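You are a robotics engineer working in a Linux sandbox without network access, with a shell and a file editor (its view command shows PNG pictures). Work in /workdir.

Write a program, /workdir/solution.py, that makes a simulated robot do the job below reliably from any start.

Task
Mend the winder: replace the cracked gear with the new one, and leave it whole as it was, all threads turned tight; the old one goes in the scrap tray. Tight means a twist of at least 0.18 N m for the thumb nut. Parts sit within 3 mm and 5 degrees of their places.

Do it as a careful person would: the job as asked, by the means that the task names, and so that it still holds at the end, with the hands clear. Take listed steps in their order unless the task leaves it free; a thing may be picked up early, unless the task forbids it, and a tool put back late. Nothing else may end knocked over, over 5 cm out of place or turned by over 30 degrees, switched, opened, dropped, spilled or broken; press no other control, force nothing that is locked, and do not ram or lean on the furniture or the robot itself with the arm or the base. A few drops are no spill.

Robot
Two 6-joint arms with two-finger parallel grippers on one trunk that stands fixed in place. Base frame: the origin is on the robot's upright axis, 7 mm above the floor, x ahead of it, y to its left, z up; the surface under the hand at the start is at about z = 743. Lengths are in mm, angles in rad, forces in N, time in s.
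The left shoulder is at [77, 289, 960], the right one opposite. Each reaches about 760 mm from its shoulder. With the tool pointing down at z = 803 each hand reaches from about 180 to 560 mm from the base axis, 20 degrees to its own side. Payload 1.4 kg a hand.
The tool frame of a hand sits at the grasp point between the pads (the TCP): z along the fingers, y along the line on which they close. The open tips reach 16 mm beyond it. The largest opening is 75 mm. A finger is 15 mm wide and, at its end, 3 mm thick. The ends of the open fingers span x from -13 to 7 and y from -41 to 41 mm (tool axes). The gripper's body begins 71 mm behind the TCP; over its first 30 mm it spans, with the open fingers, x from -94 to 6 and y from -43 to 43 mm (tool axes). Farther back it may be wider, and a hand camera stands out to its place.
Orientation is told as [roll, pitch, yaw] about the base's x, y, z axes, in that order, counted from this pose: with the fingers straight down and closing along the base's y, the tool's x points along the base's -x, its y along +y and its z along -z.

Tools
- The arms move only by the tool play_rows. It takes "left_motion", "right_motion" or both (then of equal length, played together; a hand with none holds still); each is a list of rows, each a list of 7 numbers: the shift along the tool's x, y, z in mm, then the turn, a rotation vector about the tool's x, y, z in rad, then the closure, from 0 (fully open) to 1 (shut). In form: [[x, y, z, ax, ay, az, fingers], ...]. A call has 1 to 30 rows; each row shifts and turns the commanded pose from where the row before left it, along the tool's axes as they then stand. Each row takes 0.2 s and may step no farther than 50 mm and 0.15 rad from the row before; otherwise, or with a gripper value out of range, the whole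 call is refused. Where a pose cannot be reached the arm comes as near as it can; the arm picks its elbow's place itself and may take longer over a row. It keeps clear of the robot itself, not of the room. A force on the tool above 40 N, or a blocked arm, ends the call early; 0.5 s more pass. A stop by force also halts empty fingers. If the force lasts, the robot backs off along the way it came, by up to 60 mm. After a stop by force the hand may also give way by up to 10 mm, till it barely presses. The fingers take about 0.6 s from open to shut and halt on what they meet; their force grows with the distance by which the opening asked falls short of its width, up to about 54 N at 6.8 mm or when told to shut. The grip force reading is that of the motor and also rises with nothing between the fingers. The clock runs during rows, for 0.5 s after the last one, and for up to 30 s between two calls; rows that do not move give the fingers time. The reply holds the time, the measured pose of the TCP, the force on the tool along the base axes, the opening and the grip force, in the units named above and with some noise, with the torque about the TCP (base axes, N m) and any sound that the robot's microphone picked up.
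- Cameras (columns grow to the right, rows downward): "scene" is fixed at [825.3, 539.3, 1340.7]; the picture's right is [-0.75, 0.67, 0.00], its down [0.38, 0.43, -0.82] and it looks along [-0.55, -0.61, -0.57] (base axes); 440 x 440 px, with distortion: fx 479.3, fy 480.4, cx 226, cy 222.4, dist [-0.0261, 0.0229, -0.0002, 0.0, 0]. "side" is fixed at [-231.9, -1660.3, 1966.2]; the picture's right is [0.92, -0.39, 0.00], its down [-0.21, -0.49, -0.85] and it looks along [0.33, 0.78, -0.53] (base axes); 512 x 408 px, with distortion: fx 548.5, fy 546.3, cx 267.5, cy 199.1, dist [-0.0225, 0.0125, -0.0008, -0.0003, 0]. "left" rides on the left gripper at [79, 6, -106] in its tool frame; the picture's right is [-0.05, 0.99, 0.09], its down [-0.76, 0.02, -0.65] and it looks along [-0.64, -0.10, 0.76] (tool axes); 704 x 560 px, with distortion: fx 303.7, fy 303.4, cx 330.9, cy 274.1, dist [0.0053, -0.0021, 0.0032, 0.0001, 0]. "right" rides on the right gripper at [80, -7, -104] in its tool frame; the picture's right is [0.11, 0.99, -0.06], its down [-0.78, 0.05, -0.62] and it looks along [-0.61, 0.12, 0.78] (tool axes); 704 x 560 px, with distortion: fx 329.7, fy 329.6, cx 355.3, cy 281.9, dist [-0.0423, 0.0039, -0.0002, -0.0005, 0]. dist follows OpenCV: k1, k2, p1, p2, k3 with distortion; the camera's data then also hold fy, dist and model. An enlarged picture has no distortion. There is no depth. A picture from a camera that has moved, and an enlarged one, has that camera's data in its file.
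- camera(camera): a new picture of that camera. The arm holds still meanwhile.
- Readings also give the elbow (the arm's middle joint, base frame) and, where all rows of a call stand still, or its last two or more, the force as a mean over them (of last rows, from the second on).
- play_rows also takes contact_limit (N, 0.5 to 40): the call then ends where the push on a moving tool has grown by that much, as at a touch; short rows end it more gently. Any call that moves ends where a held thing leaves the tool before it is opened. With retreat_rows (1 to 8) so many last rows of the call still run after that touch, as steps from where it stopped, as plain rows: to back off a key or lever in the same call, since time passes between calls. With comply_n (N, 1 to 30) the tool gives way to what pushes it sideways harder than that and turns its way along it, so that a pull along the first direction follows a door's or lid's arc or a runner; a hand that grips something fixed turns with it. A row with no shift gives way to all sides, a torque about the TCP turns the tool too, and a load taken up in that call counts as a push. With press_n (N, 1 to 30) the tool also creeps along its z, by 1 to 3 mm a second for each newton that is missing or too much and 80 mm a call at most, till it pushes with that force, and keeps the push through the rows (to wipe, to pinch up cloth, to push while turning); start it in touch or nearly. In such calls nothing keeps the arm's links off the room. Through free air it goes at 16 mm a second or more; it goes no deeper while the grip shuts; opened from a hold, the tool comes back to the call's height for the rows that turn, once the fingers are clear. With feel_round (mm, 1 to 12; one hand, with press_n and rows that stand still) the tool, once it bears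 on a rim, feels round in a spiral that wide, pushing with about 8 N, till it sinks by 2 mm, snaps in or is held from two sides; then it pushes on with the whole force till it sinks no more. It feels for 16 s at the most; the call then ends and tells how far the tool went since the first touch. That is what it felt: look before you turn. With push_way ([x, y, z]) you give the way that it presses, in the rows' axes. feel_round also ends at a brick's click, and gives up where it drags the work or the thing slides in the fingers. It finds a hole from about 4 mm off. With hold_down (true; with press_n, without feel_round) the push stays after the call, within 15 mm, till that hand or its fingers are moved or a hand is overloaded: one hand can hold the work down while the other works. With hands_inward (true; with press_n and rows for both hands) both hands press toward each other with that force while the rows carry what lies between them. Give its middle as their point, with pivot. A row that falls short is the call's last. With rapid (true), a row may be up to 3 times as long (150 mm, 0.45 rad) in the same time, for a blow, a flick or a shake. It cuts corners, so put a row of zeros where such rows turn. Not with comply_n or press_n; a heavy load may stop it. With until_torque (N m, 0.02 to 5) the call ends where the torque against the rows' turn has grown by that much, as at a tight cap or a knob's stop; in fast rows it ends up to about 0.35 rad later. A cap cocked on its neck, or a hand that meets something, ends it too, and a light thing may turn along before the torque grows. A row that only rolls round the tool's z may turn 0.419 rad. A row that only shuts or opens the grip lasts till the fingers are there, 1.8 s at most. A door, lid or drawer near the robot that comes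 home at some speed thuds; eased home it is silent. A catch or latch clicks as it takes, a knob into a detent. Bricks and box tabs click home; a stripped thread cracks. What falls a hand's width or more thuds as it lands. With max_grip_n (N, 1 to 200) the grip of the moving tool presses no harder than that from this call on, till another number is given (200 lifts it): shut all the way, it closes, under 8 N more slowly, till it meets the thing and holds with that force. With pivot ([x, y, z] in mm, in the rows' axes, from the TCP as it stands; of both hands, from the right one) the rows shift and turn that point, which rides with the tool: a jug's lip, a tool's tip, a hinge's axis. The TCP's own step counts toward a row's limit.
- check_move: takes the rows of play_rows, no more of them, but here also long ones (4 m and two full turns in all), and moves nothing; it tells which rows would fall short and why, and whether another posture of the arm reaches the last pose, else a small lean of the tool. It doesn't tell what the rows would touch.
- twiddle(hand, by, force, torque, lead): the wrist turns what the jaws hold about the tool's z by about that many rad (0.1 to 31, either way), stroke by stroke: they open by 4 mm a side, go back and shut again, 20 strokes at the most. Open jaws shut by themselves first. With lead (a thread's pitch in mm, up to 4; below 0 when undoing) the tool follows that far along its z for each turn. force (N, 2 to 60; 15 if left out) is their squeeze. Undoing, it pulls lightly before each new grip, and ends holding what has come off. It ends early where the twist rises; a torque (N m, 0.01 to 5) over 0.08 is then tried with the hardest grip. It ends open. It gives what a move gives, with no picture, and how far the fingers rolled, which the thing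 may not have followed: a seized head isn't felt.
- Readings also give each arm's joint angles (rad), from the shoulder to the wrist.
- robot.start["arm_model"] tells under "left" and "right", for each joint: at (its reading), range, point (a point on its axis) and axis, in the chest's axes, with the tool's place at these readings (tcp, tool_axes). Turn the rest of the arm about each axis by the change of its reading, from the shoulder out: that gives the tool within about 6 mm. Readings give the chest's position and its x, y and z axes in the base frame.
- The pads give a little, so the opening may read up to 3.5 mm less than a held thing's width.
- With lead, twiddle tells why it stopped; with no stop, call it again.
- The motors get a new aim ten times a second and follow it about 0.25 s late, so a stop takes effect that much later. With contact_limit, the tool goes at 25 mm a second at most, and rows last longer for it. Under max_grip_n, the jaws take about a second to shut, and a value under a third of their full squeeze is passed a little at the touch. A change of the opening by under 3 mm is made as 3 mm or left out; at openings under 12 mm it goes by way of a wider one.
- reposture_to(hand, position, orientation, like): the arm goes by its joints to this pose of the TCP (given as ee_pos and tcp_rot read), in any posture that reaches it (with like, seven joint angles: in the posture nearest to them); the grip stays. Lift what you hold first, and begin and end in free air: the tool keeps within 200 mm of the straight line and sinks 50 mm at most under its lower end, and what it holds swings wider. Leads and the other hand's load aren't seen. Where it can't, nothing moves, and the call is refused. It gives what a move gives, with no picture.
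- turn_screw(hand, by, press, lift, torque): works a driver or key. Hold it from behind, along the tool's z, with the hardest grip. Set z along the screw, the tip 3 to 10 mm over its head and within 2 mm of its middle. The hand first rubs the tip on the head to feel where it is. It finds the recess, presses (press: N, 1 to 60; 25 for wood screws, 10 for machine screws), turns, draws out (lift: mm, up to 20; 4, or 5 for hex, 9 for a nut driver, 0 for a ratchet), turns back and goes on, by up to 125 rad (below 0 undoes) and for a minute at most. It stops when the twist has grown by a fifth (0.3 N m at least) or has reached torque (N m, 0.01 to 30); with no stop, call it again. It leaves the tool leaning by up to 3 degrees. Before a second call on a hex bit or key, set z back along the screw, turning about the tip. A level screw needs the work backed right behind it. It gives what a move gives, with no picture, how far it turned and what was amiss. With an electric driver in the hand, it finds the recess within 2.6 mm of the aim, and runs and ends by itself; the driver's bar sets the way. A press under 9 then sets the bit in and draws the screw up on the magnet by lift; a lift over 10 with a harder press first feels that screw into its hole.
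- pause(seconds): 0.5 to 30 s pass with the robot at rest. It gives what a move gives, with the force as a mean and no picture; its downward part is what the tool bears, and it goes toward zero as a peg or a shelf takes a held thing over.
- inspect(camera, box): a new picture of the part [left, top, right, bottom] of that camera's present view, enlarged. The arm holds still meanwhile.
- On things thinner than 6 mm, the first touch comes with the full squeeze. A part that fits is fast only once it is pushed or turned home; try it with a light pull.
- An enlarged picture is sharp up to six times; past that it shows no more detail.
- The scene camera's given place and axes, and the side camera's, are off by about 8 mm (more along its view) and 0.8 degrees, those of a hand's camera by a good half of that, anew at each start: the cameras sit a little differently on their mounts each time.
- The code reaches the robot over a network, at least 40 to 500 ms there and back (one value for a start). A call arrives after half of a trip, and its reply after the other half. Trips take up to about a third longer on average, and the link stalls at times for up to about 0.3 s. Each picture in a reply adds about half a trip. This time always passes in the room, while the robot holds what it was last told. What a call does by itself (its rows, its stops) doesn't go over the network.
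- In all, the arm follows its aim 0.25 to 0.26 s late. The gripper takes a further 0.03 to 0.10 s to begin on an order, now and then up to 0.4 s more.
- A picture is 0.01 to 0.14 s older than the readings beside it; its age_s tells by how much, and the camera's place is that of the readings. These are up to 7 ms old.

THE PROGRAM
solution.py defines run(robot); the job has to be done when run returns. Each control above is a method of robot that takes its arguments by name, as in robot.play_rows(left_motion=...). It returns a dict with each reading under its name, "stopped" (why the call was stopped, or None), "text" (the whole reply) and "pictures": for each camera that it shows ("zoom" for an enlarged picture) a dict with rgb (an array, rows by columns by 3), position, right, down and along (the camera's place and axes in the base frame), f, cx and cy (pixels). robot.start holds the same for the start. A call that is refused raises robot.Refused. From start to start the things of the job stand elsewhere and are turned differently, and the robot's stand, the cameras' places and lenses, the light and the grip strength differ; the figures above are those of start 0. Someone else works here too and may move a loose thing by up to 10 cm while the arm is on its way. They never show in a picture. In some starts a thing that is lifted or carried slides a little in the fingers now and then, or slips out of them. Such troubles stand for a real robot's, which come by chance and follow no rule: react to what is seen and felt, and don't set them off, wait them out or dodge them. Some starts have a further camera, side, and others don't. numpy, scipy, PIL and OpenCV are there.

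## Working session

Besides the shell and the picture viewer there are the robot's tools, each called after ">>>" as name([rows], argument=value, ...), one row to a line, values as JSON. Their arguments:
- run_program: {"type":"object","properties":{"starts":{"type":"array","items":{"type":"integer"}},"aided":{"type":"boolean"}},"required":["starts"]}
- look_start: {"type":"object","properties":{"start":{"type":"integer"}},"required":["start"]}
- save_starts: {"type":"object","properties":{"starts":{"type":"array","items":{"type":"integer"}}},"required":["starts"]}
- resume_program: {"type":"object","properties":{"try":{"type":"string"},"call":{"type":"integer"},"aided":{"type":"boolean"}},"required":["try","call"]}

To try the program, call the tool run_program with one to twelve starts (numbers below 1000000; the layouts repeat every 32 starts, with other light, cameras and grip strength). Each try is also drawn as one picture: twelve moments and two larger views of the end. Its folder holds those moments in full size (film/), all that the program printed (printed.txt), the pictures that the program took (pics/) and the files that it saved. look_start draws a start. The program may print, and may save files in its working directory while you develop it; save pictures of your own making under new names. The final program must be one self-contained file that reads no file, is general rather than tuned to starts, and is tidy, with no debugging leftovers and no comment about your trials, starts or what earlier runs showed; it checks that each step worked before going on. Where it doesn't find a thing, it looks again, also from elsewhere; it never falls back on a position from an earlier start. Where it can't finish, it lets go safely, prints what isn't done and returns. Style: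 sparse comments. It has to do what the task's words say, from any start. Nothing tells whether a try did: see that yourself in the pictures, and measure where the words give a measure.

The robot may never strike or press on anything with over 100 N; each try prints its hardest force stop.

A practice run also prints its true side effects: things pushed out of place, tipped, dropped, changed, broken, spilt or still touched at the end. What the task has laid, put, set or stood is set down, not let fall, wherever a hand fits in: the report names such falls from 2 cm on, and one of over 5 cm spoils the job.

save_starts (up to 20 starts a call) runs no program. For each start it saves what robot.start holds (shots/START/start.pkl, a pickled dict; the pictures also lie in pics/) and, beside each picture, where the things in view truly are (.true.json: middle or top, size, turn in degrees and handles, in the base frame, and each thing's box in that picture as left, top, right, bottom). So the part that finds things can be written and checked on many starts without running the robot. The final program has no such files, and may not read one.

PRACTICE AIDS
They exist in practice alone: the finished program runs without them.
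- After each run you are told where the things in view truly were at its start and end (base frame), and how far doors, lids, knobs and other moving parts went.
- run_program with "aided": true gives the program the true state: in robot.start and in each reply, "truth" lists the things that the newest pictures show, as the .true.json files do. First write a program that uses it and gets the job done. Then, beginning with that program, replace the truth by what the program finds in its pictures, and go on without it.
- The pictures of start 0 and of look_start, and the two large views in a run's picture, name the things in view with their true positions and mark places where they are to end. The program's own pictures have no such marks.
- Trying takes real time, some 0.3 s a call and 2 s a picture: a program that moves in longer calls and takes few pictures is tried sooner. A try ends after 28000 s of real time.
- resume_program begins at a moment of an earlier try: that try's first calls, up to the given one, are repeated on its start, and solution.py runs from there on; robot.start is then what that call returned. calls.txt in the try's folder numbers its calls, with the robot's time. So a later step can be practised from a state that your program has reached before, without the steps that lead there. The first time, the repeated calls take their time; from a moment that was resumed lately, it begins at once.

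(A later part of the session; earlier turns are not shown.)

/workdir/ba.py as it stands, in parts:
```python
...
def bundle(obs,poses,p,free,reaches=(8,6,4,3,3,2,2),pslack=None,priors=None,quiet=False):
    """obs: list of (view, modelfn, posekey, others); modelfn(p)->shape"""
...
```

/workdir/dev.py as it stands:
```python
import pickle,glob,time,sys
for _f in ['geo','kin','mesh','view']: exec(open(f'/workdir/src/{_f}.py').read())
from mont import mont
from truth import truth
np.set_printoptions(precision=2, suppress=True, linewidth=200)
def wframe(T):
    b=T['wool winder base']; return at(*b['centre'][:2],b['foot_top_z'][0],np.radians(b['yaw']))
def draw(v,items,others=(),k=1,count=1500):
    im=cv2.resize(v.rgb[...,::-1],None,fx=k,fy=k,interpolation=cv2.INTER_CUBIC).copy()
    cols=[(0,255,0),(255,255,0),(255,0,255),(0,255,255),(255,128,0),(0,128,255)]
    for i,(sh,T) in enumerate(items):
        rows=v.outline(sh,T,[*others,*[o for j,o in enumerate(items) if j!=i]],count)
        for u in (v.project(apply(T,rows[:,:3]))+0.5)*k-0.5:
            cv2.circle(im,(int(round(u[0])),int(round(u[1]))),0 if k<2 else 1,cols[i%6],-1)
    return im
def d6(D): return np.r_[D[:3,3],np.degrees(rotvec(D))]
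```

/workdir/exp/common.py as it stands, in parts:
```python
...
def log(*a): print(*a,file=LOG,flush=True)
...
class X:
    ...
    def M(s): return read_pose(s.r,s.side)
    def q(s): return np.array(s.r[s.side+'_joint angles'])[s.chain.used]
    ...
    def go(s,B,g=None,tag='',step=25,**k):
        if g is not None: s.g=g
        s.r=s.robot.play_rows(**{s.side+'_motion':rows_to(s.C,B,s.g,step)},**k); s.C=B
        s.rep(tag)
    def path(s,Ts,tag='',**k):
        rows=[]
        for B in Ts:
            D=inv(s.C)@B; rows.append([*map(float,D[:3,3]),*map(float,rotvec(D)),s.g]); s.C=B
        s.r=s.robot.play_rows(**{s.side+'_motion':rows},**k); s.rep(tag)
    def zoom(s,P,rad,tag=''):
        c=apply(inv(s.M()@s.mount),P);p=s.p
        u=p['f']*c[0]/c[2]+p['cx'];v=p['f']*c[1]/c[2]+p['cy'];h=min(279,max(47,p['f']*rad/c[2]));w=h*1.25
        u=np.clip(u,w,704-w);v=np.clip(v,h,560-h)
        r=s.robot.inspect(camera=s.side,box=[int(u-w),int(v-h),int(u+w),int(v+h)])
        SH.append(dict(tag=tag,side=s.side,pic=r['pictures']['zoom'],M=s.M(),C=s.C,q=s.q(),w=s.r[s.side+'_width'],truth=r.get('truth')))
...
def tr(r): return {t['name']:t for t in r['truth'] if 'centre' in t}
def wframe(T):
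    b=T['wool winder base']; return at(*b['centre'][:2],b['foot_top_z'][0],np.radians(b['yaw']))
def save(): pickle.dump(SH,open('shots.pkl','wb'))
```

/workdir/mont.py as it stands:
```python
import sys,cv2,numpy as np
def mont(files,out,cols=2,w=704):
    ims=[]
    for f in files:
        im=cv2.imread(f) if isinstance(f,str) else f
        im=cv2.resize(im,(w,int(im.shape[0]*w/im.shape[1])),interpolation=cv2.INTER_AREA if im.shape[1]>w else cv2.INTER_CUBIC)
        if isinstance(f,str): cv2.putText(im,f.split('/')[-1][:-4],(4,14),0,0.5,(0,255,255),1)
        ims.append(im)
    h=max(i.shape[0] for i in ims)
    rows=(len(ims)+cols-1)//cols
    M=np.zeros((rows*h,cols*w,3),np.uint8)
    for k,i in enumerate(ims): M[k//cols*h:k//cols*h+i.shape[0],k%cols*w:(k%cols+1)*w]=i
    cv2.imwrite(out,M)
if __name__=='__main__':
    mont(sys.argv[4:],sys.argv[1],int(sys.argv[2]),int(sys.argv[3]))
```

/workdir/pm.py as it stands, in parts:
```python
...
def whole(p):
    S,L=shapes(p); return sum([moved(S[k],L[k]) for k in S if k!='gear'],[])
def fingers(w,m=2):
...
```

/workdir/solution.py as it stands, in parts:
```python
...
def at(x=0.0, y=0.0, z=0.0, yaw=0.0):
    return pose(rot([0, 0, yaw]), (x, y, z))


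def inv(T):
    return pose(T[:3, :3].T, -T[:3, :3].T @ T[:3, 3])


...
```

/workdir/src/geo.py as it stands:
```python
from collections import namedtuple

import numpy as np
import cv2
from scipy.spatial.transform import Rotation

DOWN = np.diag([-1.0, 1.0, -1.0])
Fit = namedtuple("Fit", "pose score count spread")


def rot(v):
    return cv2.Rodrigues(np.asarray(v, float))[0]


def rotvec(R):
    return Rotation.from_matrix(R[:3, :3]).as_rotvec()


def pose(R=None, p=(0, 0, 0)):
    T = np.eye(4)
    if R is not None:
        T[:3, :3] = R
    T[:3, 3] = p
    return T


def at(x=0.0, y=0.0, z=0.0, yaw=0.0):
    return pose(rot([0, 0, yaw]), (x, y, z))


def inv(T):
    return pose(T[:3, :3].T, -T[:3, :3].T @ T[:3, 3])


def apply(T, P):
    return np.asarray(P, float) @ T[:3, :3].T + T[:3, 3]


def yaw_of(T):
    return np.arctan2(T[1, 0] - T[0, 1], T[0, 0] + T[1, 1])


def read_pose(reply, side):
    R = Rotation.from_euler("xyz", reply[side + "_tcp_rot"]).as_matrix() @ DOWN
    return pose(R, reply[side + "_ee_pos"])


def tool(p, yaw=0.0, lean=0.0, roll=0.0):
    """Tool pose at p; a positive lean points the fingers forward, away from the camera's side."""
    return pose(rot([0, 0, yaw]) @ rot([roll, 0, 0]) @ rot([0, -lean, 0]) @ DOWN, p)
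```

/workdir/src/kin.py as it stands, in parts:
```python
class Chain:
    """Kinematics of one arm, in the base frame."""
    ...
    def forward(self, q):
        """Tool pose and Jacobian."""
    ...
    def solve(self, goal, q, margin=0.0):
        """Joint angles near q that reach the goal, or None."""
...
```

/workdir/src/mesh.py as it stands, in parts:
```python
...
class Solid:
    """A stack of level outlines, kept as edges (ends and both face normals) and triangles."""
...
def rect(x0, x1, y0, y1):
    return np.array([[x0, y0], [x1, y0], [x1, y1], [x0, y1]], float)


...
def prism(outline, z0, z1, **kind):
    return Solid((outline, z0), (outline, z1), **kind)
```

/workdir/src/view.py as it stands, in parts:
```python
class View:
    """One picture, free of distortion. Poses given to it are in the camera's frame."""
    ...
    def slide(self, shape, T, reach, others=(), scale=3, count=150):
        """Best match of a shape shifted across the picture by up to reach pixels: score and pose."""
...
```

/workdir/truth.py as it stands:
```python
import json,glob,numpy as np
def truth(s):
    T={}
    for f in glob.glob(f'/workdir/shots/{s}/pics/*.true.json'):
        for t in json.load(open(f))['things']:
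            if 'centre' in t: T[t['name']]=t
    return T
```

View /tmp/m.png

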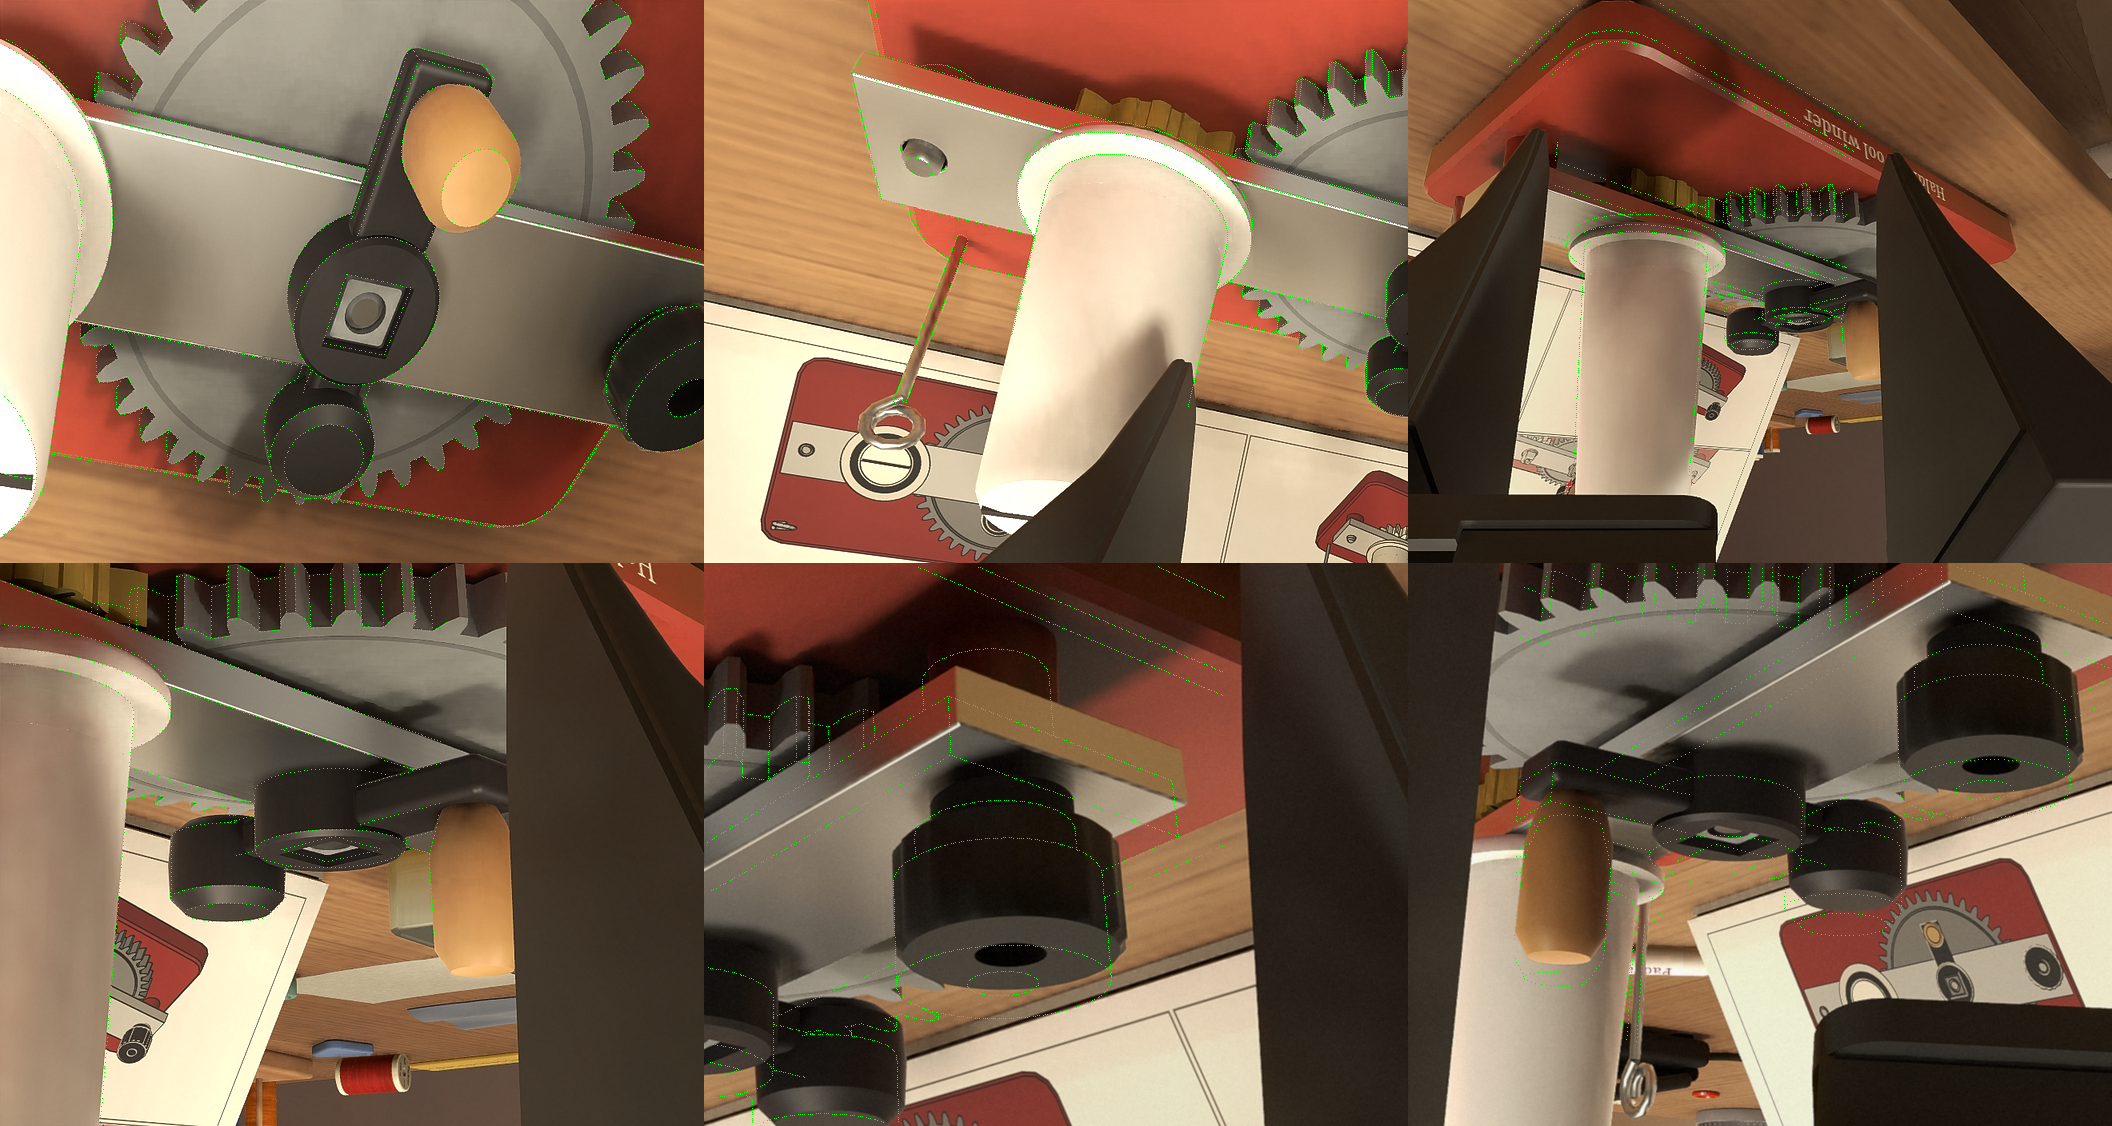

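```bash
cd /workdir
cat > fm.py <<'E'
from ba import *
F0=dict(z0=9,xb0=-5,xf0=6,t0=3,z1=-14,xb1=-28,xf1=6,t1=7.5,z2=-35,xb2=-52,xf2=6,t2=17,z3=-60,xb3=-90,xf3=6,t3=29,gap=0)
def fing(p,w):
    out=[]
    for s in (1,-1):
        lv=[]
        for i in (3,2,1,0):
            a,b=s*(w/2+p['gap']),s*(w/2+p[f't{i}'])
            lv.append((rect(p[f'xb{i}'],p[f'xf{i}'],min(a,b),max(a,b)),p[f'z{i}']))
        S=Solid(*lv,tone=-1);S.sharp[:]=False;out.append(S)
    out.append(prism(rect(-120,12,-90,90),-110,-50,drawn=False))
    return out
E
cat > /tmp/t.py <<'E'
from fm import *
SH=pickle.load(open('runs/004_start0/shots.pkl','rb'))
obs=[];poses={};fns={}
def fn(w):
    if w not in fns: fns[w]=lambda p:fing(p,w)
    return fns[w]
for s in SH:
    if s['tag'].startswith('fing'):
        v=View(s['pic']);poses['r0']=inv(v.pose)@s['M'];obs.append((v,fn(s['w']),'r0',[]))
for st in range(16):
    d=pickle.load(open(f'shots/{st}/start.pkl','rb'))
    for h in ('left','right'):
        v=View(d['pictures'][h]);k=h[0]+str(st);poses[k]=inv(v.pose)@read_pose(d,h);obs.append((v,fn(d[h+'_width']),k,[]))
pri=dict(poses);p=F0
for it in range(3):
    for v,f,k,_ in obs[8:]:
        sc,T=v.slide(f(p),pri[k],20,scale=2); poses[k]=v.fit(f(p),T,np.array([3,3,3,.01,.01,.01]),prior=pri[k]).pose
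    p,poses=bundle(obs,poses,p,[k for k in p if k not in('z2','z3')],reaches=(16,12,10,8,6,4,3,3,2),priors=pri,pslack=np.array([3,3,3,.005,.005,.005]))
    D=np.array([d6(inv(pri[k])@poses[k]) for k in poses]);print(D.mean(0),D.std(0))
pickle.dump(p,open('f1.pkl','wb'))
mont([draw(v,[(f(p),poses[k])],o,count=1000) for v,f,k,o in [obs[i] for i in (0,4,6,12)]],'/tmp/m.png',2,704)
E
./py /tmp/t.py
```

```text
score 0.8618048605073583
z0=17.12?, xb0=-8.01?, xf0=3.81?, t0=2.93, z1=-10.42?, xb1=-28.79?, xf1=3.98?, t1=7.79, xb2=-42.07?, xf2=4.29?, t2=17.84?, xb3=-90.00?, xf3=3.53?, t3=29.04?, gap=0.08
[ 0.38  0.39 -0.25  0.03 -0.01  0.  ] [3.33 3.07 5.64 0.25 0.15 0.16]
score 0.8730964774683933
z0=17.13?, xb0=-7.82?, xf0=3.97?, t0=2.93, z1=-10.41?, xb1=-28.75?, xf1=4.12?, t1=7.79, xb2=-40.74?, xf2=4.44?, t2=17.82?, xb3=-90.00?, xf3=3.56?, t3=29.15?, gap=0.08
[ 0.06  0.51  0.    0.05 -0.    0.  ] [3.59 3.21 5.79 0.27 0.14 0.17]
score 0.8735926204778416
z0=17.12?, xb0=-7.78?, xf0=4.01?, t0=2.93, z1=-10.42?, xb1=-28.71?, xf1=4.16?, t1=7.79, xb2=-40.58?, xf2=4.48?, t2=17.82?, xb3=-90.00?, xf3=3.60?, t3=29.15?, gap=0.08
[ 0.02  0.51  0.02  0.05 -0.    0.  ] [3.59 3.21 5.79 0.27 0.14 0.17]
```

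View /tmp/m.png

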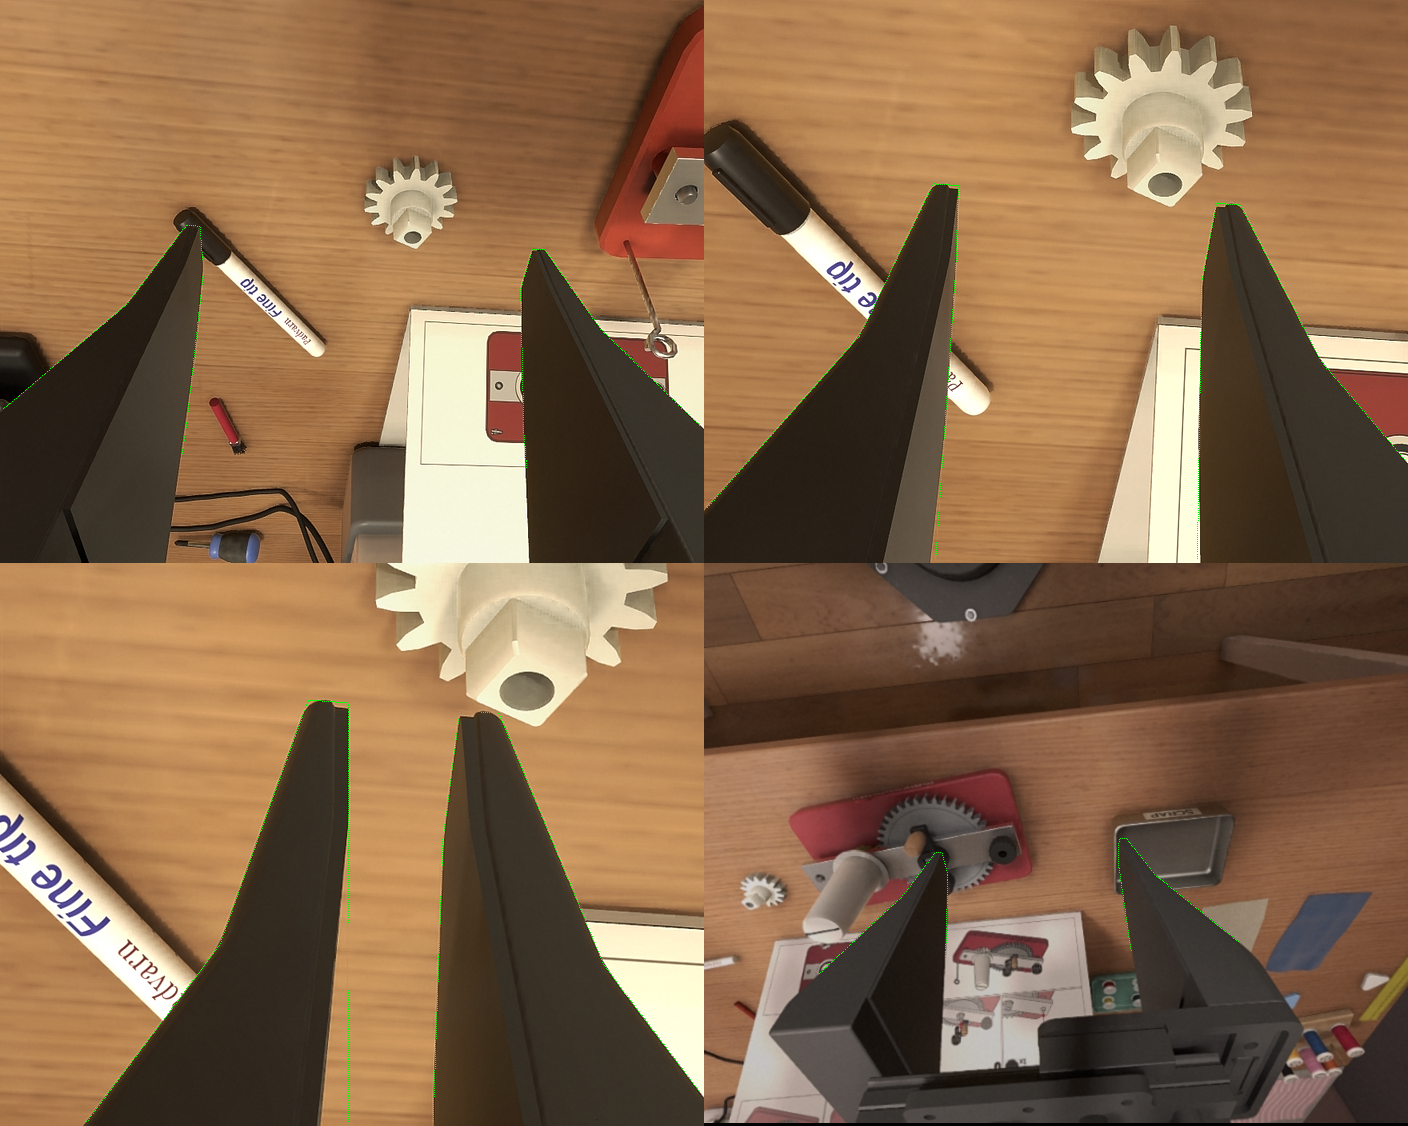

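```bash
cd /workdir; python3 - <<'E'
s=open('fm.py').read()
s=s.replace("gap=0)","g0=0,g1=0,g2=0,g3=0)").replace("p['gap']","p[f'g{i}']")
open('fm.py','w').write(s)
s=open('/tmp/t.py').read()
s=s.replace("p=F0","p={**F0,**pickle.load(open('f1.pkl','rb'))};p.pop('gap',0)").replace("open('f1.pkl','wb')","open('f2.pkl','wb')").replace("range(3)","range(2)")
open('/tmp/t.py','w').write(s)
E
./py /tmp/t.py; cp /tmp/t.py exp/fit_fingers.py
cat > exp/e3.py <<'E'
def run(robot):
    T=tr(robot.start);W=wframe(T)
    R=X(robot,'right');L=X(robot,'left')
    L.go(tool([300,330,950],0,0.1))
    G=tool(apply(W,(120,-10,165)),0.6,0.3)
    R.go(G);ch=R.chain
    q0=ch.solve(G,R.q())
    D=[]
    def rec(tag,pic=False):
        qc=ch.solve(R.C,R.q());qm=ch.solve(R.M(),R.q())
        if pic: R.zoom(apply(W,[20,0,40]),100,tag)
        D.append((tag,qc-q0,qm-q0,R.q()-q0,R.r['right_ft_force'],R.r['right_ft_torque'],R.M(),len(SH)-1 if pic else None))
    A=np.array([.012,.012,.012,.03,.03,.04])
    for a in [-2.5,-2,-1,-.5,0,.25,.5,.75,1,1.25,1.5,2,2.5,2,1,.5,0,-.25,-.5,-.75,-1,-1.25,-1.5,-2,-2.5]:
        B=ch.forward(q0+a*A)[0]
        if a==-2.5: R.go(B)
        R.path([B,B,B]);rec(f'sweep {a}',True)
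    for st in [-2.5,2.5]:
      for amp,hold in [(1.5,1),(2,1),(1.5,2)]:
        R.go(ch.forward(q0+st*A)[0]);R.go(G)
        n=26//hold
        try:
            R.path(sum([[ch.forward(q0+(-1)**k*a*A*[1,1,1,-1,1,1])[0]]*hold for k,a in enumerate(np.linspace(amp,0.2,n))],[])+[G]*3,rapid=True)
        except robot.Refused as e: log(e);return save()
        rec(f'dither {st} {amp} {hold}',True)
    pickle.dump(D,open('d.pkl','wb'))
    save()
E
cat src/geo.py src/kin.py exp/common.py exp/e3.py > solution.py
```

```text
score 0.8781717840716721
z0=16.92?, xb0=-7.90?, xf0=4.29?, t0=2.93, z1=-10.72?, xb1=-31.38?, xf1=4.51?, t1=7.78, xb2=-46.65?, xf2=4.81?, t2=17.69?, xb3=-90.00?, xf3=3.76?, t3=29.21?, g0=0.10, g1=0.75, g2=2.14, g3=3.58?
[-0.28  0.51  0.22  0.06 -0.    0.01] [3.59 3.22 5.8  0.27 0.15 0.15]
score 0.8796817140292256
z0=17.01?, xb0=-8.06?, xf0=4.14?, t0=2.93, z1=-10.61?, xb1=-31.56?, xf1=4.35?, t1=7.78, xb2=-48.03?, xf2=4.66?, t2=17.72?, xb3=-90.00?, xf3=3.61?, t3=29.25?, g0=0.10, g1=0.76, g2=2.26?, g3=3.72?
[-0.13  0.51  0.14  0.06 -0.    0.01] [3.59 3.22 5.81 0.27 0.14 0.15]
```

>>> run_program(starts=[0,14], aided=true)

```text
start 0: the program ran to its end; ended at 98 s after 78 calls; force stops 0; side effects: none; picture: runs/005_start0/film.png
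truly, at the start (base frame, mm): wool winder base middle [425.0, -14.0, 788.0], turned -75.0 degrees; large gear middle [418.0, 13.0, 779.0], turned -75.0 degrees; new gear middle [520.0, -218.0, 759.0], turned -104.0 degrees; gear bridge middle [425.0, -14.0, 780.0], turned -75.0 degrees; crank middle [418.0, 12.0, 805.0], turned -75.0 degrees; winding cone middle [439.0, -67.0, 829.0], turned -75.0 degrees; thumb nut middle [399.0, 85.0, 794.0], turned -75.0 degrees; cracked gear middle [442.0, -66.0, 779.0], turned -75.0 degrees; scrap tray top [442.0, 270.0, 747.0], turned -85.0 degrees; scrap tray middle [442.0, 270.0, 757.0], turned -85.0 degrees; leaflet middle [659.0, 37.0, 876.0], turned -79.0 degrees; pen cap middle [578.0, -317.0, 750.0], turned -46.0 degrees; felt pen middle [622.0, -275.0, 749.0], turned -46.0 degrees; thread take-up lever middle [749.0, 173.0, 1015.0], slid to 0.0 (shut 0.0, open 34.0)
truly, at the end (base frame, mm): wool winder base middle [425.0, -14.0, 788.0], turned -75.0 degrees; large gear middle [418.0, 13.0, 779.0], turned -75.0 degrees; new gear middle [520.0, -218.0, 759.0], turned -104.0 degrees; gear bridge middle [425.0, -14.0, 780.0], turned -75.0 degrees; crank middle [418.0, 12.0, 805.0], turned -75.0 degrees; winding cone middle [439.0, -67.0, 829.0], turned -75.0 degrees; thumb nut middle [399.0, 85.0, 794.0], turned -75.0 degrees; cracked gear middle [442.0, -66.0, 779.0], turned -75.0 degrees; scrap tray top [442.0, 270.0, 747.0], turned -85.0 degrees; scrap tray middle [442.0, 270.0, 757.0], turned -85.0 degrees; pen cap middle [578.0, -317.0, 750.0], turned -46.0 degrees; felt pen middle [622.0, -275.0, 749.0], turned -46.0 degrees; leaflet middle [659.0, 37.0, 876.0], turned -79.0 degrees; stitch selector dial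 middle [792.0, -96.0, 897.0], turned to 60.0 degrees (shut 0.0, open 180.0); stitch length dial middle [786.0, -66.0, 977.0], turned to 100.0 degrees (shut 0.0, open 200.0); fabric swatch middle [576.0, 452.0, 743.0], its own corners [[486.0, 479.0, 743.0], [509.0, 393.0, 743.0], [664.0, 428.0, 743.0], [641.0, 513.0, 743.0]], 100% lying open
truly, parts that move: thread take-up lever slides from 0 (shut) to 34 (open) mm: 0 at the start, 0 to 0 on the way, 0 at the end; stitch selector dial turns from 0 (shut) to 180 (open) degrees: 60 at the start, 60 to 60 on the way, 60 at the end; stitch length dial turns from 0 (shut) to 200 (open) degrees: 100 at the start, 100 to 100 on the way, 100 at the end

start 14: the program ran to its end; ended at 103 s after 78 calls; force stops 0; side effects: none; picture: runs/005_start14/film.png
truly, at the start (base frame, mm): wool winder base middle [427.0, -61.0, 795.0], turned -92.0 degrees; large gear middle [428.0, -34.0, 786.0], turned -92.0 degrees; new gear middle [494.0, -265.0, 766.0], turned -59.0 degrees; gear bridge middle [427.0, -61.0, 786.0], turned -92.0 degrees; crank middle [428.0, -34.0, 811.0], turned -92.0 degrees; winding cone middle [426.0, -116.0, 835.0], turned -92.0 degrees; thumb nut middle [430.0, 41.0, 800.0], turned -92.0 degrees; cracked gear middle [429.0, -116.0, 786.0], turned -92.0 degrees; scrap tray top [441.0, 226.0, 753.0], turned -86.0 degrees; scrap tray middle [441.0, 226.0, 763.0], turned -86.0 degrees; leaflet middle [662.0, -41.0, 882.0], turned -85.0 degrees
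truly, at the end (base frame, mm): wool winder base middle [427.0, -61.0, 795.0], turned -92.0 degrees; large gear middle [428.0, -34.0, 786.0], turned -92.0 degrees; new gear middle [494.0, -265.0, 766.0], turned -59.0 degrees; gear bridge middle [427.0, -61.0, 786.0], turned -92.0 degrees; crank middle [428.0, -34.0, 811.0], turned -92.0 degrees; winding cone middle [426.0, -116.0, 835.0], turned -92.0 degrees; thumb nut middle [430.0, 41.0, 800.0], turned -92.0 degrees; cracked gear middle [429.0, -116.0, 786.0], turned -92.0 degrees; scrap tray top [441.0, 226.0, 753.0], turned -86.0 degrees; scrap tray middle [441.0, 226.0, 763.0], turned -86.0 degrees; leaflet middle [662.0, -41.0, 882.0], turned -85.0 degrees; felt pen middle [606.0, -382.0, 755.0], turned 13.0 degrees; pen cap middle [620.0, -441.0, 756.0], turned 13.0 degrees; stitch selector dial middle [778.0, -189.0, 903.0], turned to 60.0 degrees (shut 0.0, open 180.0); reverse lever middle [775.0, -141.0, 909.0], slid to -0.0 (shut 0.0, open 20.0); stitch length dial middle [775.0, -158.0, 983.0], turned to 100.0 degrees (shut 0.0, open 200.0)
truly, parts that move: reverse lever slides from 0 (shut) to 20 (open) mm: -0 at the start, -0 to -0 on the way, -0 at the end; stitch selector dial turns from 0 (shut) to 180 (open) degrees: 60 at the start, 60 to 60 on the way, 60 at the end; stitch length dial turns from 0 (shut) to 200 (open) degrees: 100 at the start, 100 to 100 on the way, 100 at the end
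```

```bash
cd /workdir; cat > /tmp/t.py <<'E'
from pm import *
np.set_printoptions(precision=1)
p=pickle.load(open('p1.pkl','rb'));M=whole(p)
for d in sorted(glob.glob('runs/*'))[-2:]:
    st=int(d.split('start')[1]);W=wframe(truth(st));SH=pickle.load(open(d+'/shots.pkl','rb'));D=pickle.load(open(d+'/d.pkl','rb'))
    ch=Chain(pickle.load(open(f'shots/{st}/start.pkl','rb')),'right');ref=None
    for tag,qc,qm,qr,F,Tq,Mm,i in D:
        s=SH[i];v=View(s['pic']);T=inv(v.pose)@W; oth=[(fingers(s['w'],5),inv(v.pose)@s['M'])]
        if ref is None: mount=inv(v.pose)@Mm
        sc,T1=max([v.slide(M,T@at(yaw=a),90,oth,scale=4) for a in (-0.06,0,0.06)],key=lambda x:x[0])
        f=v.fit(M,T1,np.array([20,20,20,.1,.1,.1]),oth,reaches=(20,12,6,3,2))
        true=W@inv(f.pose)@mount
        qt=ch.solve(true,s['q'])-ch.solve(Mm,s['q']);e=true[:3,3]-Mm[:3,3]
        if ref is None: ref=(qt,e);print('offset',qt*1000,e)
        print(f'{tag:18s} lag',((qc-qm)*1000).round().astype(int),'true-read',(qt-ref[0])*1000,e-ref[1])
E
./py /tmp/t.py
```

```text
offset [-16.2  -3.1  12.1   1.2 -23.5 -48.6] [-0.7 -5.8 -2.2]
sweep -2.5         lag [ -6  -3 -22 -21 -20  -8] true-read [0. 0. 0. 0. 0. 0.] [0. 0. 0.]
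sweep -2           lag [ -2   2 -16  -6  -6  10] true-read [-2.4 -1.2  0.4 -0.7 -1.  -2.3] [ 0.5 -0.9  0.4]
sweep -1           lag [ 5 12 -1 16 19 12] true-read [-7.  -4.1  3.6 -2.7 -6.7 -3.7] [ 0.6 -2.   0.8]
sweep -0.5         lag [ 6 19  2 13 19 11] true-read [-6.1 -3.6  1.9 -1.7 -4.  -0.4] [ 0.7 -1.8  1.1]
sweep 0            lag [ 6 25  9 15 20  7] true-read [-7.1 -5.5  4.3 -3.7 -6.2 -3.8] [ 0.7 -2.   1.2]
sweep 0.25         lag [ 6 29  9 23 20  9] true-read [-7.3 -4.2  1.5 -1.  -6.3 -2.2] [ 0.7 -2.   1.4]
sweep 0.5          lag [ 8 21 12 10 20  9] true-read [-6.8 -5.3  3.5 -3.3 -6.  -2.4] [ 0.6 -1.7  1.4]
sweep 0.75         lag [ 7 21 17 11 20  8] true-read [-7.2 -7.1  6.5 -5.6 -7.  -2.5] [ 0.4 -1.8  1.3]
sweep 1            lag [ 8 21 16 11 22 11] true-read [-6.8 -5.6  3.5 -3.9 -4.4 -1.1] [ 0.8 -1.8  1.5]
sweep 1.25         lag [ 9 23 12 18 25 10] true-read [-6.4 -7.   5.2 -4.7 -4.2 -1.2] [ 0.5 -1.7  1.6]
sweep 1.5          lag [ 8 25 17 16 24  9] true-read [-6.3 -8.5  7.2 -6.4 -4.2 -1.2] [ 0.4 -1.7  1.7]
sweep 2            lag [ 6 25  9 16 20 12] true-read [-6.4 -8.6  7.6 -6.9 -3.8 -0.6] [ 0.3 -1.7  1.6]
sweep 2.5          lag [ 9 26 12 22 23 10] true-read [-6.6 -9.   6.5 -5.6 -4.  -2.4] [ 0.3 -1.7  2.1]
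sweep 2            lag [ 3 19  8  4  9 -8] true-read [-6.7 -9.9  8.7 -7.3 -4.1 -0.7] [ 0.1 -1.8  1.9]
sweep 1            lag [ -2   9  -4 -13 -15  -8] true-read [ 0.3 -7.6  7.4 -5.1  2.   0.6] [-0.8 -0.2  1.3]
sweep 0.5          lag [ -4   2  -8 -18 -15  -9] true-read [ 0.3 -8.   8.1 -5.5  1.7 -0.3] [-0.9 -0.2  1.3]
sweep 0            lag [ -6  -4 -13 -25 -18  -8] true-read [ 0.2 -7.3  8.4 -5.4  1.8 -0.8] [-1.  -0.4  0.9]
sweep -0.25        lag [ -5  -5 -18 -12 -18  -7] true-read [ 0.  -4.1  4.7 -3.1  1.3  0.3] [-0.6 -0.2  0.6]
sweep -0.5         lag [ -5  -9 -19 -17 -16 -11] true-read [-0.4 -4.3  4.7 -2.9  1.4 -1.3] [-0.5 -0.5  0.6]
sweep -0.75        lag [ -5 -13 -20 -19 -17 -11] true-read [-0.3 -4.3  5.6 -3.7  1.3 -1. ] [-0.6 -0.4  0.4]
sweep -1           lag [ -3 -15 -20 -15 -15 -12] true-read [-0.6 -2.5  2.8 -1.7 -0.6 -1.9] [-0.4 -0.2  0.4]
sweep -1.25        lag [ -5 -18 -22 -18 -21 -13] true-read [-0.1 -1.9  3.2 -1.7  0.2 -0.3] [-0.6 -0.2  0.1]
sweep -1.5         lag [ -8 -22 -24 -17 -23 -14] true-read [-0.5 -3.5  4.5 -2.3  0.1 -2.4] [-0.6 -0.5  0.3]
sweep -2           lag [ -5 -26 -28 -13 -18 -12] true-read [-1.   0.2  0.9 -0.4 -2.1 -0.9] [-0.3 -0.2 -0.2]
sweep -2.5         lag [ -4 -30 -33 -12 -20 -10] true-read [-0.1  0.6 -0.   1.4 -0.7 -0.2] [-0.4 -0.1 -0.2]
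dither -2.5 1.5 1  lag [ 2 -1 -3  5  6  1] true-read [-1.5 -5.5  6.3 -4.8 -0.9 -0.4] [-0.4 -0.5  0.7]
dither -2.5 2 1    lag [-1  0 -2  3  0  0] true-read [-2.4 -3.8  3.5 -2.5 -1.3 -0.2] [-0.1 -0.8  0.8]
dither -2.5 1.5 2  lag [ 1  0 -4  1  0  1] true-read [-3.7 -4.1  2.7 -1.8 -1.8 -1.2] [ 0.1 -1.2  1.1]
dither 2.5 1.5 1   lag [ -2  -4 -11   0  -7  -1] true-read [-0.9 -4.8  5.2 -3.9 -0.7 -2.2] [-0.4 -0.4  0.7]
dither 2.5 2 1     lag [  0  -3 -12   1  -1   1] true-read [-0.6 -4.4  4.9 -3.4  0.4 -1.7] [-0.5 -0.4  0.7]
dither 2.5 1.5 2   lag [-1 -4 -9 -2 -1 -2] true-read [-3.7 -6.   6.5 -4.6 -2.1 -2.2] [-0.2 -1.2  0.9]
offset [-29.5  21.7 -26.8  57.5 -13.4  -4.5] [ -3.7 -10.9  -2.6]
sweep -2.5         lag [ -2 -12  -8 -23 -21 -13] true-read [0. 0. 0. 0. 0. 0.] [0. 0. 0.]
sweep -2           lag [  3  -7  -1 -10  -5   6] true-read [-1.1 -1.1  1.1 -2.3  0.4 -1.7] [ 0.5 -0.5  0.2]
sweep -1           lag [ 6  4 11 20 18 13] true-read [-7.2 -2.4  1.7 -2.8 -4.9 -5. ] [ 1.1 -2.   0.6]
sweep -0.5         lag [ 3  9 18 13 16 12] true-read [-7.9 -4.3  3.6 -4.  -3.3 -5.6] [ 1.  -2.5  1. ]
sweep 0            lag [ 9 15 17 15 20 15] true-read [-7.2 -5.4  3.5 -3.8 -2.9 -5.4] [ 0.8 -2.1  1.6]
sweep 0.25         lag [ 4 17 14 16 17 14] true-read [-7.7 -5.   1.5 -1.7 -2.9 -4.6] [ 0.9 -2.1  2.1]
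sweep 0.5          lag [ 3 20 14 17 15 12] true-read [-7.4 -7.5  5.1 -5.2 -3.2 -4.5] [ 0.8 -1.9  2.2]
sweep 0.75         lag [ 6 22 14 14 20 13] true-read [-7.1 -7.8  5.5 -6.  -0.9 -3.8] [ 0.9 -2.1  2.4]
sweep 1            lag [ 8 23 12 13 20 16] true-read [-7.7 -8.1  4.5 -3.6 -1.2 -5.4] [ 0.6 -2.2  2.8]
sweep 1.25         lag [ 8 22 16 12 19 15] true-read [-7.5 -8.4  5.3 -5.2 -0.3 -4.7] [ 0.7 -2.2  2.9]
sweep 1.5          lag [ 9 20 16 10 20 15] true-read [-7.  -8.6  4.2 -3.2 -0.6 -5.4] [ 0.5 -1.9  3.3]
sweep 2            lag [ 6 17 21  8 17 15] true-read [-7.2 -8.2  3.4 -3.7  0.4 -5.3] [ 0.9 -1.9  3.6]
sweep 2.5          lag [10 23  8 15 23 17] true-read [-6.8 -9.5  5.5 -6.4  1.8 -5.2] [ 1.  -1.7  3.8]
sweep 2            lag [ 4 18  1  2  9 -3] true-read [-5.7 -8.5  4.4 -4.1  3.  -4.2] [ 0.6 -1.6  3.8]
sweep 1            lag [ -4   6 -10 -28 -19 -19] true-read [-1.9 -7.6  4.6 -3.8  5.3 -4.2] [ 0.1 -0.8  3.4]
sweep 0.5          lag [ -7   0 -16 -17 -21 -11] true-read [ 1.2 -8.5  6.7 -4.1  7.3 -0.9] [-0.6 -0.3  2.9]
sweep 0            lag [-10  -4 -23 -20 -25 -15] true-read [-0.3 -5.   2.5 -2.   3.1 -2.2] [-0.  -0.   2.6]
sweep -0.25        lag [-10  -7 -25 -16 -20 -19] true-read [ 0.1 -5.9  5.1 -2.5  4.3 -1.9] [-0.6 -0.3  2.1]
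sweep -0.5         lag [-10 -10 -22 -16 -23 -20] true-read [ 0.2 -3.2  2.4 -1.6  3.6 -2.6] [-0.1 -0.1  1.8]
sweep -0.75        lag [ -7 -13 -17 -19 -21 -17] true-read [ 0.5 -3.1  1.7 -0.1  3.7 -2.1] [-0.4 -0.2  1.7]
sweep -1           lag [ -8 -17 -17 -23 -22 -19] true-read [ 0.3 -3.1  4.2 -3.3  3.7 -1.1] [-0.3 -0.2  1. ]
sweep -1.25        lag [ -9 -19 -11 -20 -18 -15] true-read [ 0.  -3.   4.3 -4.3  3.2 -1.6] [-0.  -0.3  0.8]
sweep -1.5         lag [ -6 -22 -12 -18 -20 -16] true-read [-0.8 -3.1  6.1 -5.3  0.7 -1.4] [-0.3 -0.3  0.2]
sweep -2           lag [ -4 -28 -18 -24 -18 -10] true-read [ 0.4 -1.   4.2 -4.4  1.4 -1.2] [-0.2  0.1 -0.1]
sweep -2.5         lag [ -6 -30 -18 -21 -23 -15] true-read [-0.8 -0.1  3.  -3.  -1.5 -3.1] [-0.1 -0.2 -0.5]
dither -2.5 1.5 1  lag [-2  0  2  3  1 -2] true-read [-5.1 -4.2  3.  -2.4  0.  -4. ] [ 0.4 -1.6  1.7]
dither -2.5 2 1    lag [-2 -1  4  1 -2  0] true-read [-1.3 -4.8  2.6 -2.1  3.2 -2.7] [ 0.2 -0.7  2. ]
dither -2.5 1.5 2  lag [ 0  6 -2  1 -1 -1] true-read [-2.4 -4.7  3.3 -3.   1.3 -3.6] [ 0.2 -0.8  1.8]
dither 2.5 1.5 1   lag [ -3 -13  -3  -2  -7  -1] true-read [ 0.1 -5.4  4.5 -3.6  5.2 -2.2] [-0.1 -0.5  1.9]
dither 2.5 2 1     lag [ -2 -11  -8  -2  -4  -2] true-read [-1.4 -2.6  1.4 -1.4  2.6 -3.6] [ 0.2 -0.5  1.8]
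dither 2.5 1.5 2   lag [ -1  -8 -10  -2   0  -4] true-read [-2.8 -3.2  1.4 -0.8  2.  -3.6] [ 0.2 -1.   2. ]
```

```bash
cd /workdir
cat > exp/e4.py <<'E'
def run(robot):
    T=tr(robot.start);W=wframe(T)
    R=X(robot,'right');L=X(robot,'left')
    rng=np.random.default_rng(1)
    L.go(tool([300,330,950],0,0.1))
    G=tool(apply(W,(190,-60,110)),0.3,0.3)
    R.go(tool(apply(W,(190,-60,200)),0.3,0.3));R.go(G);ch=R.chain
    d=np.array([6,22,14,14,19,11])*1e-3
    fk=lambda q:ch.forward(q)[0]
    for mode,n,h in [('joint',2,0),('joint',6,0),('vert',3,15),('vert',6,15),('vert',12,15),('vert',4,8),('dither',0,0)]:
        E=[]
        for i in range(6):
            B=G@pose(rot(rng.normal(size=3)*.005),rng.normal(size=3)*1.5)
            q=ch.solve(B,R.q());up=ch.solve(at(z=15)@B,q)-q
            if i==0: s=-np.sign(up)
            if mode=='joint':
                qs=[q-s*(.012+d)]*3+[q+s*(d-.012*(1-k/n)) for k in range(n+1)]+[q+s*d]*2+[q]
            elif mode=='vert':
                up=up*h/15;extra=np.maximum(0,.014-abs(up))
                qs=[q+up/2-s*d/2]+[q+up-s*(extra+d)]*3+[q+up+s*(d-extra)]+[q+up+s*d]+[q+up*(1-k/n)+s*d for k in range(1,n+1)]+[q+s*d]*2+[q]
            else:
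                qs=[q+s*d*a*(-1)**k for k,a in enumerate(np.linspace(1.7,.9,20))]+[q]*2
            R.path([fk(x) for x in qs])
            E.append(np.r_[(ch.solve(R.M(),q)-q)*1000,R.M()[:3,3]-B[:3,3]])
        log('RES',mode,n,h,s,'mean',np.mean(E,0).round(1),'sd',np.std(E,0).round(1))
    R.go(tool(apply(W,(190,-60,200)),0.3,0.3))
    for A,sy,xs in ((R,-300,(-30,260)),(L,300,(-260,30))):
        A.go(A.C,0.5);A.zoom(apply(A.M(),[0,0,0]),40,'fing');A.go(A.C,0)
        k=0
        while k<14:
            p=apply(W,(rng.uniform(*xs),rng.uniform(-130,10),rng.uniform(185,230)))
            aim=W[:3,3]-p;yaw=np.arctan2(p[1]-sy,p[0]-60)+rng.uniform(-.8,.8)
            B=tool(p,yaw,rng.uniform(0,.55),rng.uniform(-.1,.1))
            c=apply(inv(B@A.mount),W[:3,3]+[0,0,40])
            if abs(c[0]/c[2])>.7 or not -.65<c[1]/c[2]<.1 or A.chain.solve(B,A.q(),.1) is None: continue
            k+=1;A.go(B);A.path([B]*3);A.zoom(apply(W,[0,0,40]),125,'all')
        for k in range(4):
            name='new gear' if A is R else 'scrap tray';c=np.array(T[name]['centre'])
            yaw=np.arctan2(c[1]-sy,c[0]-60)+[0,.2,-.2,0][k]
            B=tool(c+[0,0,[190,120,80,60][k]]-[30,20,50,70][k]*np.array([np.cos(yaw),np.sin(yaw),0]),yaw,[.3,.2,.35,.5][k])
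            A.go(B);A.path([B]*3);A.zoom(c,40 if A is R else 90,name)
        A.go(at(z=130)@A.C);A.go(tool([300,sy*1.1,950],0,0.1))
    save()
E
cat src/geo.py src/kin.py exp/common.py exp/e4.py > solution.py
```

```text
(no output)
```

>>> run_program(starts=[0,14], aided=true)

```text
start 0: the program ran to its end; ended at 299 s after 164 calls; force stops 0; side effects: none; picture: runs/006_start0/film.png
truly, at the start (base frame, mm): wool winder base middle [425.0, -14.0, 788.0], turned -75.0 degrees; large gear middle [418.0, 13.0, 779.0], turned -75.0 degrees; new gear middle [520.0, -218.0, 759.0], turned -104.0 degrees; gear bridge middle [425.0, -14.0, 780.0], turned -75.0 degrees; crank middle [418.0, 12.0, 805.0], turned -75.0 degrees; winding cone middle [439.0, -67.0, 829.0], turned -75.0 degrees; thumb nut middle [399.0, 85.0, 794.0], turned -75.0 degrees; cracked gear middle [442.0, -66.0, 779.0], turned -75.0 degrees; scrap tray top [442.0, 270.0, 747.0], turned -85.0 degrees; scrap tray middle [442.0, 270.0, 757.0], turned -85.0 degrees; leaflet middle [659.0, 37.0, 876.0], turned -79.0 degrees; pen cap middle [578.0, -317.0, 750.0], turned -46.0 degrees; felt pen middle [622.0, -275.0, 749.0], turned -46.0 degrees; thread take-up lever middle [749.0, 173.0, 1015.0], slid to 0.0 (shut 0.0, open 34.0)
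truly, at the end (base frame, mm): wool winder base middle [425.0, -14.0, 788.0], turned -75.0 degrees; large gear middle [418.0, 13.0, 779.0], turned -75.0 degrees; new gear middle [520.0, -218.0, 759.0], turned -104.0 degrees; gear bridge middle [425.0, -14.0, 780.0], turned -75.0 degrees; crank middle [418.0, 12.0, 805.0], turned -75.0 degrees; winding cone middle [439.0, -67.0, 829.0], turned -75.0 degrees; thumb nut middle [399.0, 85.0, 794.0], turned -75.0 degrees; cracked gear middle [442.0, -66.0, 779.0], turned -75.0 degrees; scrap tray top [442.0, 270.0, 747.0], turned -85.0 degrees; scrap tray middle [442.0, 270.0, 757.0], turned -85.0 degrees; pen cap middle [578.0, -317.0, 750.0], turned -46.0 degrees; fabric swatch middle [576.0, 452.0, 743.0], its own corners [[486.0, 479.0, 743.0], [509.0, 393.0, 743.0], [664.0, 428.0, 743.0], [641.0, 513.0, 743.0]], 100% lying open; felt pen middle [622.0, -275.0, 749.0], turned -46.0 degrees; fabric swatch middle [550.0, 579.0, 744.0], its own corners [[465.0, 619.0, 744.0], [475.0, 531.0, 745.0], [633.0, 541.0, 744.0], [624.0, 628.0, 744.0]], 100% lying open; empty bobbin middle [669.0, 341.0, 753.0], turned -79.0 degrees; bobbin middle [679.0, 294.0, 753.0], turned -79.0 degrees
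truly, parts that move: thread take-up lever slides from 0 (shut) to 34 (open) mm: 0 at the start, 0 to 0 on the way, 0 at the end; stitch selector dial turns from 0 (shut) to 180 (open) degrees: 60 at the start, 60 to 60 on the way, 60 at the end; stitch length dial turns from 0 (shut) to 200 (open) degrees: 100 at the start, 100 to 100 on the way, 100 at the end; stitch width dial turns from 0 (shut) to 88 (open) degrees: 0 at the start, 0 to 0 on the way, 0 at the end; bobbin cover slides from 0 (shut) to 32 (open) mm: 0 at the start, 0 to 0 on the way, 0 at the end

start 14: the program ran to its end; ended at 311 s after 164 calls; force stops 0; side effects: none; picture: runs/006_start14/film.png
truly, at the start (base frame, mm): wool winder base middle [427.0, -61.0, 795.0], turned -92.0 degrees; large gear middle [428.0, -34.0, 786.0], turned -92.0 degrees; new gear middle [494.0, -265.0, 766.0], turned -59.0 degrees; gear bridge middle [427.0, -61.0, 786.0], turned -92.0 degrees; crank middle [428.0, -34.0, 811.0], turned -92.0 degrees; winding cone middle [426.0, -116.0, 835.0], turned -92.0 degrees; thumb nut middle [430.0, 41.0, 800.0], turned -92.0 degrees; cracked gear middle [429.0, -116.0, 786.0], turned -92.0 degrees; scrap tray top [441.0, 226.0, 753.0], turned -86.0 degrees; scrap tray middle [441.0, 226.0, 763.0], turned -86.0 degrees; leaflet middle [662.0, -41.0, 882.0], turned -85.0 degrees
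truly, at the end (base frame, mm): wool winder base middle [427.0, -61.0, 795.0], turned -92.0 degrees; large gear middle [428.0, -34.0, 786.0], turned -92.0 degrees; new gear middle [494.0, -265.0, 766.0], turned -59.0 degrees; gear bridge middle [427.0, -61.0, 786.0], turned -92.0 degrees; crank middle [428.0, -34.0, 811.0], turned -92.0 degrees; winding cone middle [426.0, -116.0, 835.0], turned -92.0 degrees; thumb nut middle [430.0, 41.0, 800.0], turned -92.0 degrees; cracked gear middle [429.0, -116.0, 786.0], turned -92.0 degrees; scrap tray top [441.0, 226.0, 753.0], turned -86.0 degrees; scrap tray middle [441.0, 226.0, 763.0], turned -86.0 degrees; felt pen middle [606.0, -382.0, 755.0], turned 13.0 degrees; pen cap middle [620.0, -441.0, 756.0], turned 13.0 degrees; fabric swatch middle [627.0, 380.0, 750.0], its own corners [[540.0, 417.0, 750.0], [553.0, 329.0, 750.0], [711.0, 346.0, 750.0], [698.0, 433.0, 750.0]], 100% lying open; fabric swatch middle [616.0, 509.0, 751.0], its own corners [[536.0, 559.0, 750.0], [535.0, 470.0, 751.0], [694.0, 462.0, 750.0], [695.0, 550.0, 750.0]], 100% lying open
truly, parts that move: stitch selector dial turns from 0 (shut) to 180 (open) degrees: 60 at the start, 60 to 60 on the way, 60 at the end; stitch length dial turns from 0 (shut) to 200 (open) degrees: 100 at the start, 100 to 100 on the way, 100 at the end; reverse lever slides from 0 (shut) to 20 (open) mm: -0 at the start, -0 to -0 on the way, -0 at the end; bobbin cover slides from 0 (shut) to 32 (open) mm: 0 at the start, 0 to 0 on the way, 0 at the end; thread tension dial turns from 0 (shut) to 110 (open) degrees: 41.1 at the start, 41.1 to 41.1 on the way, 41.1 at the end
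```

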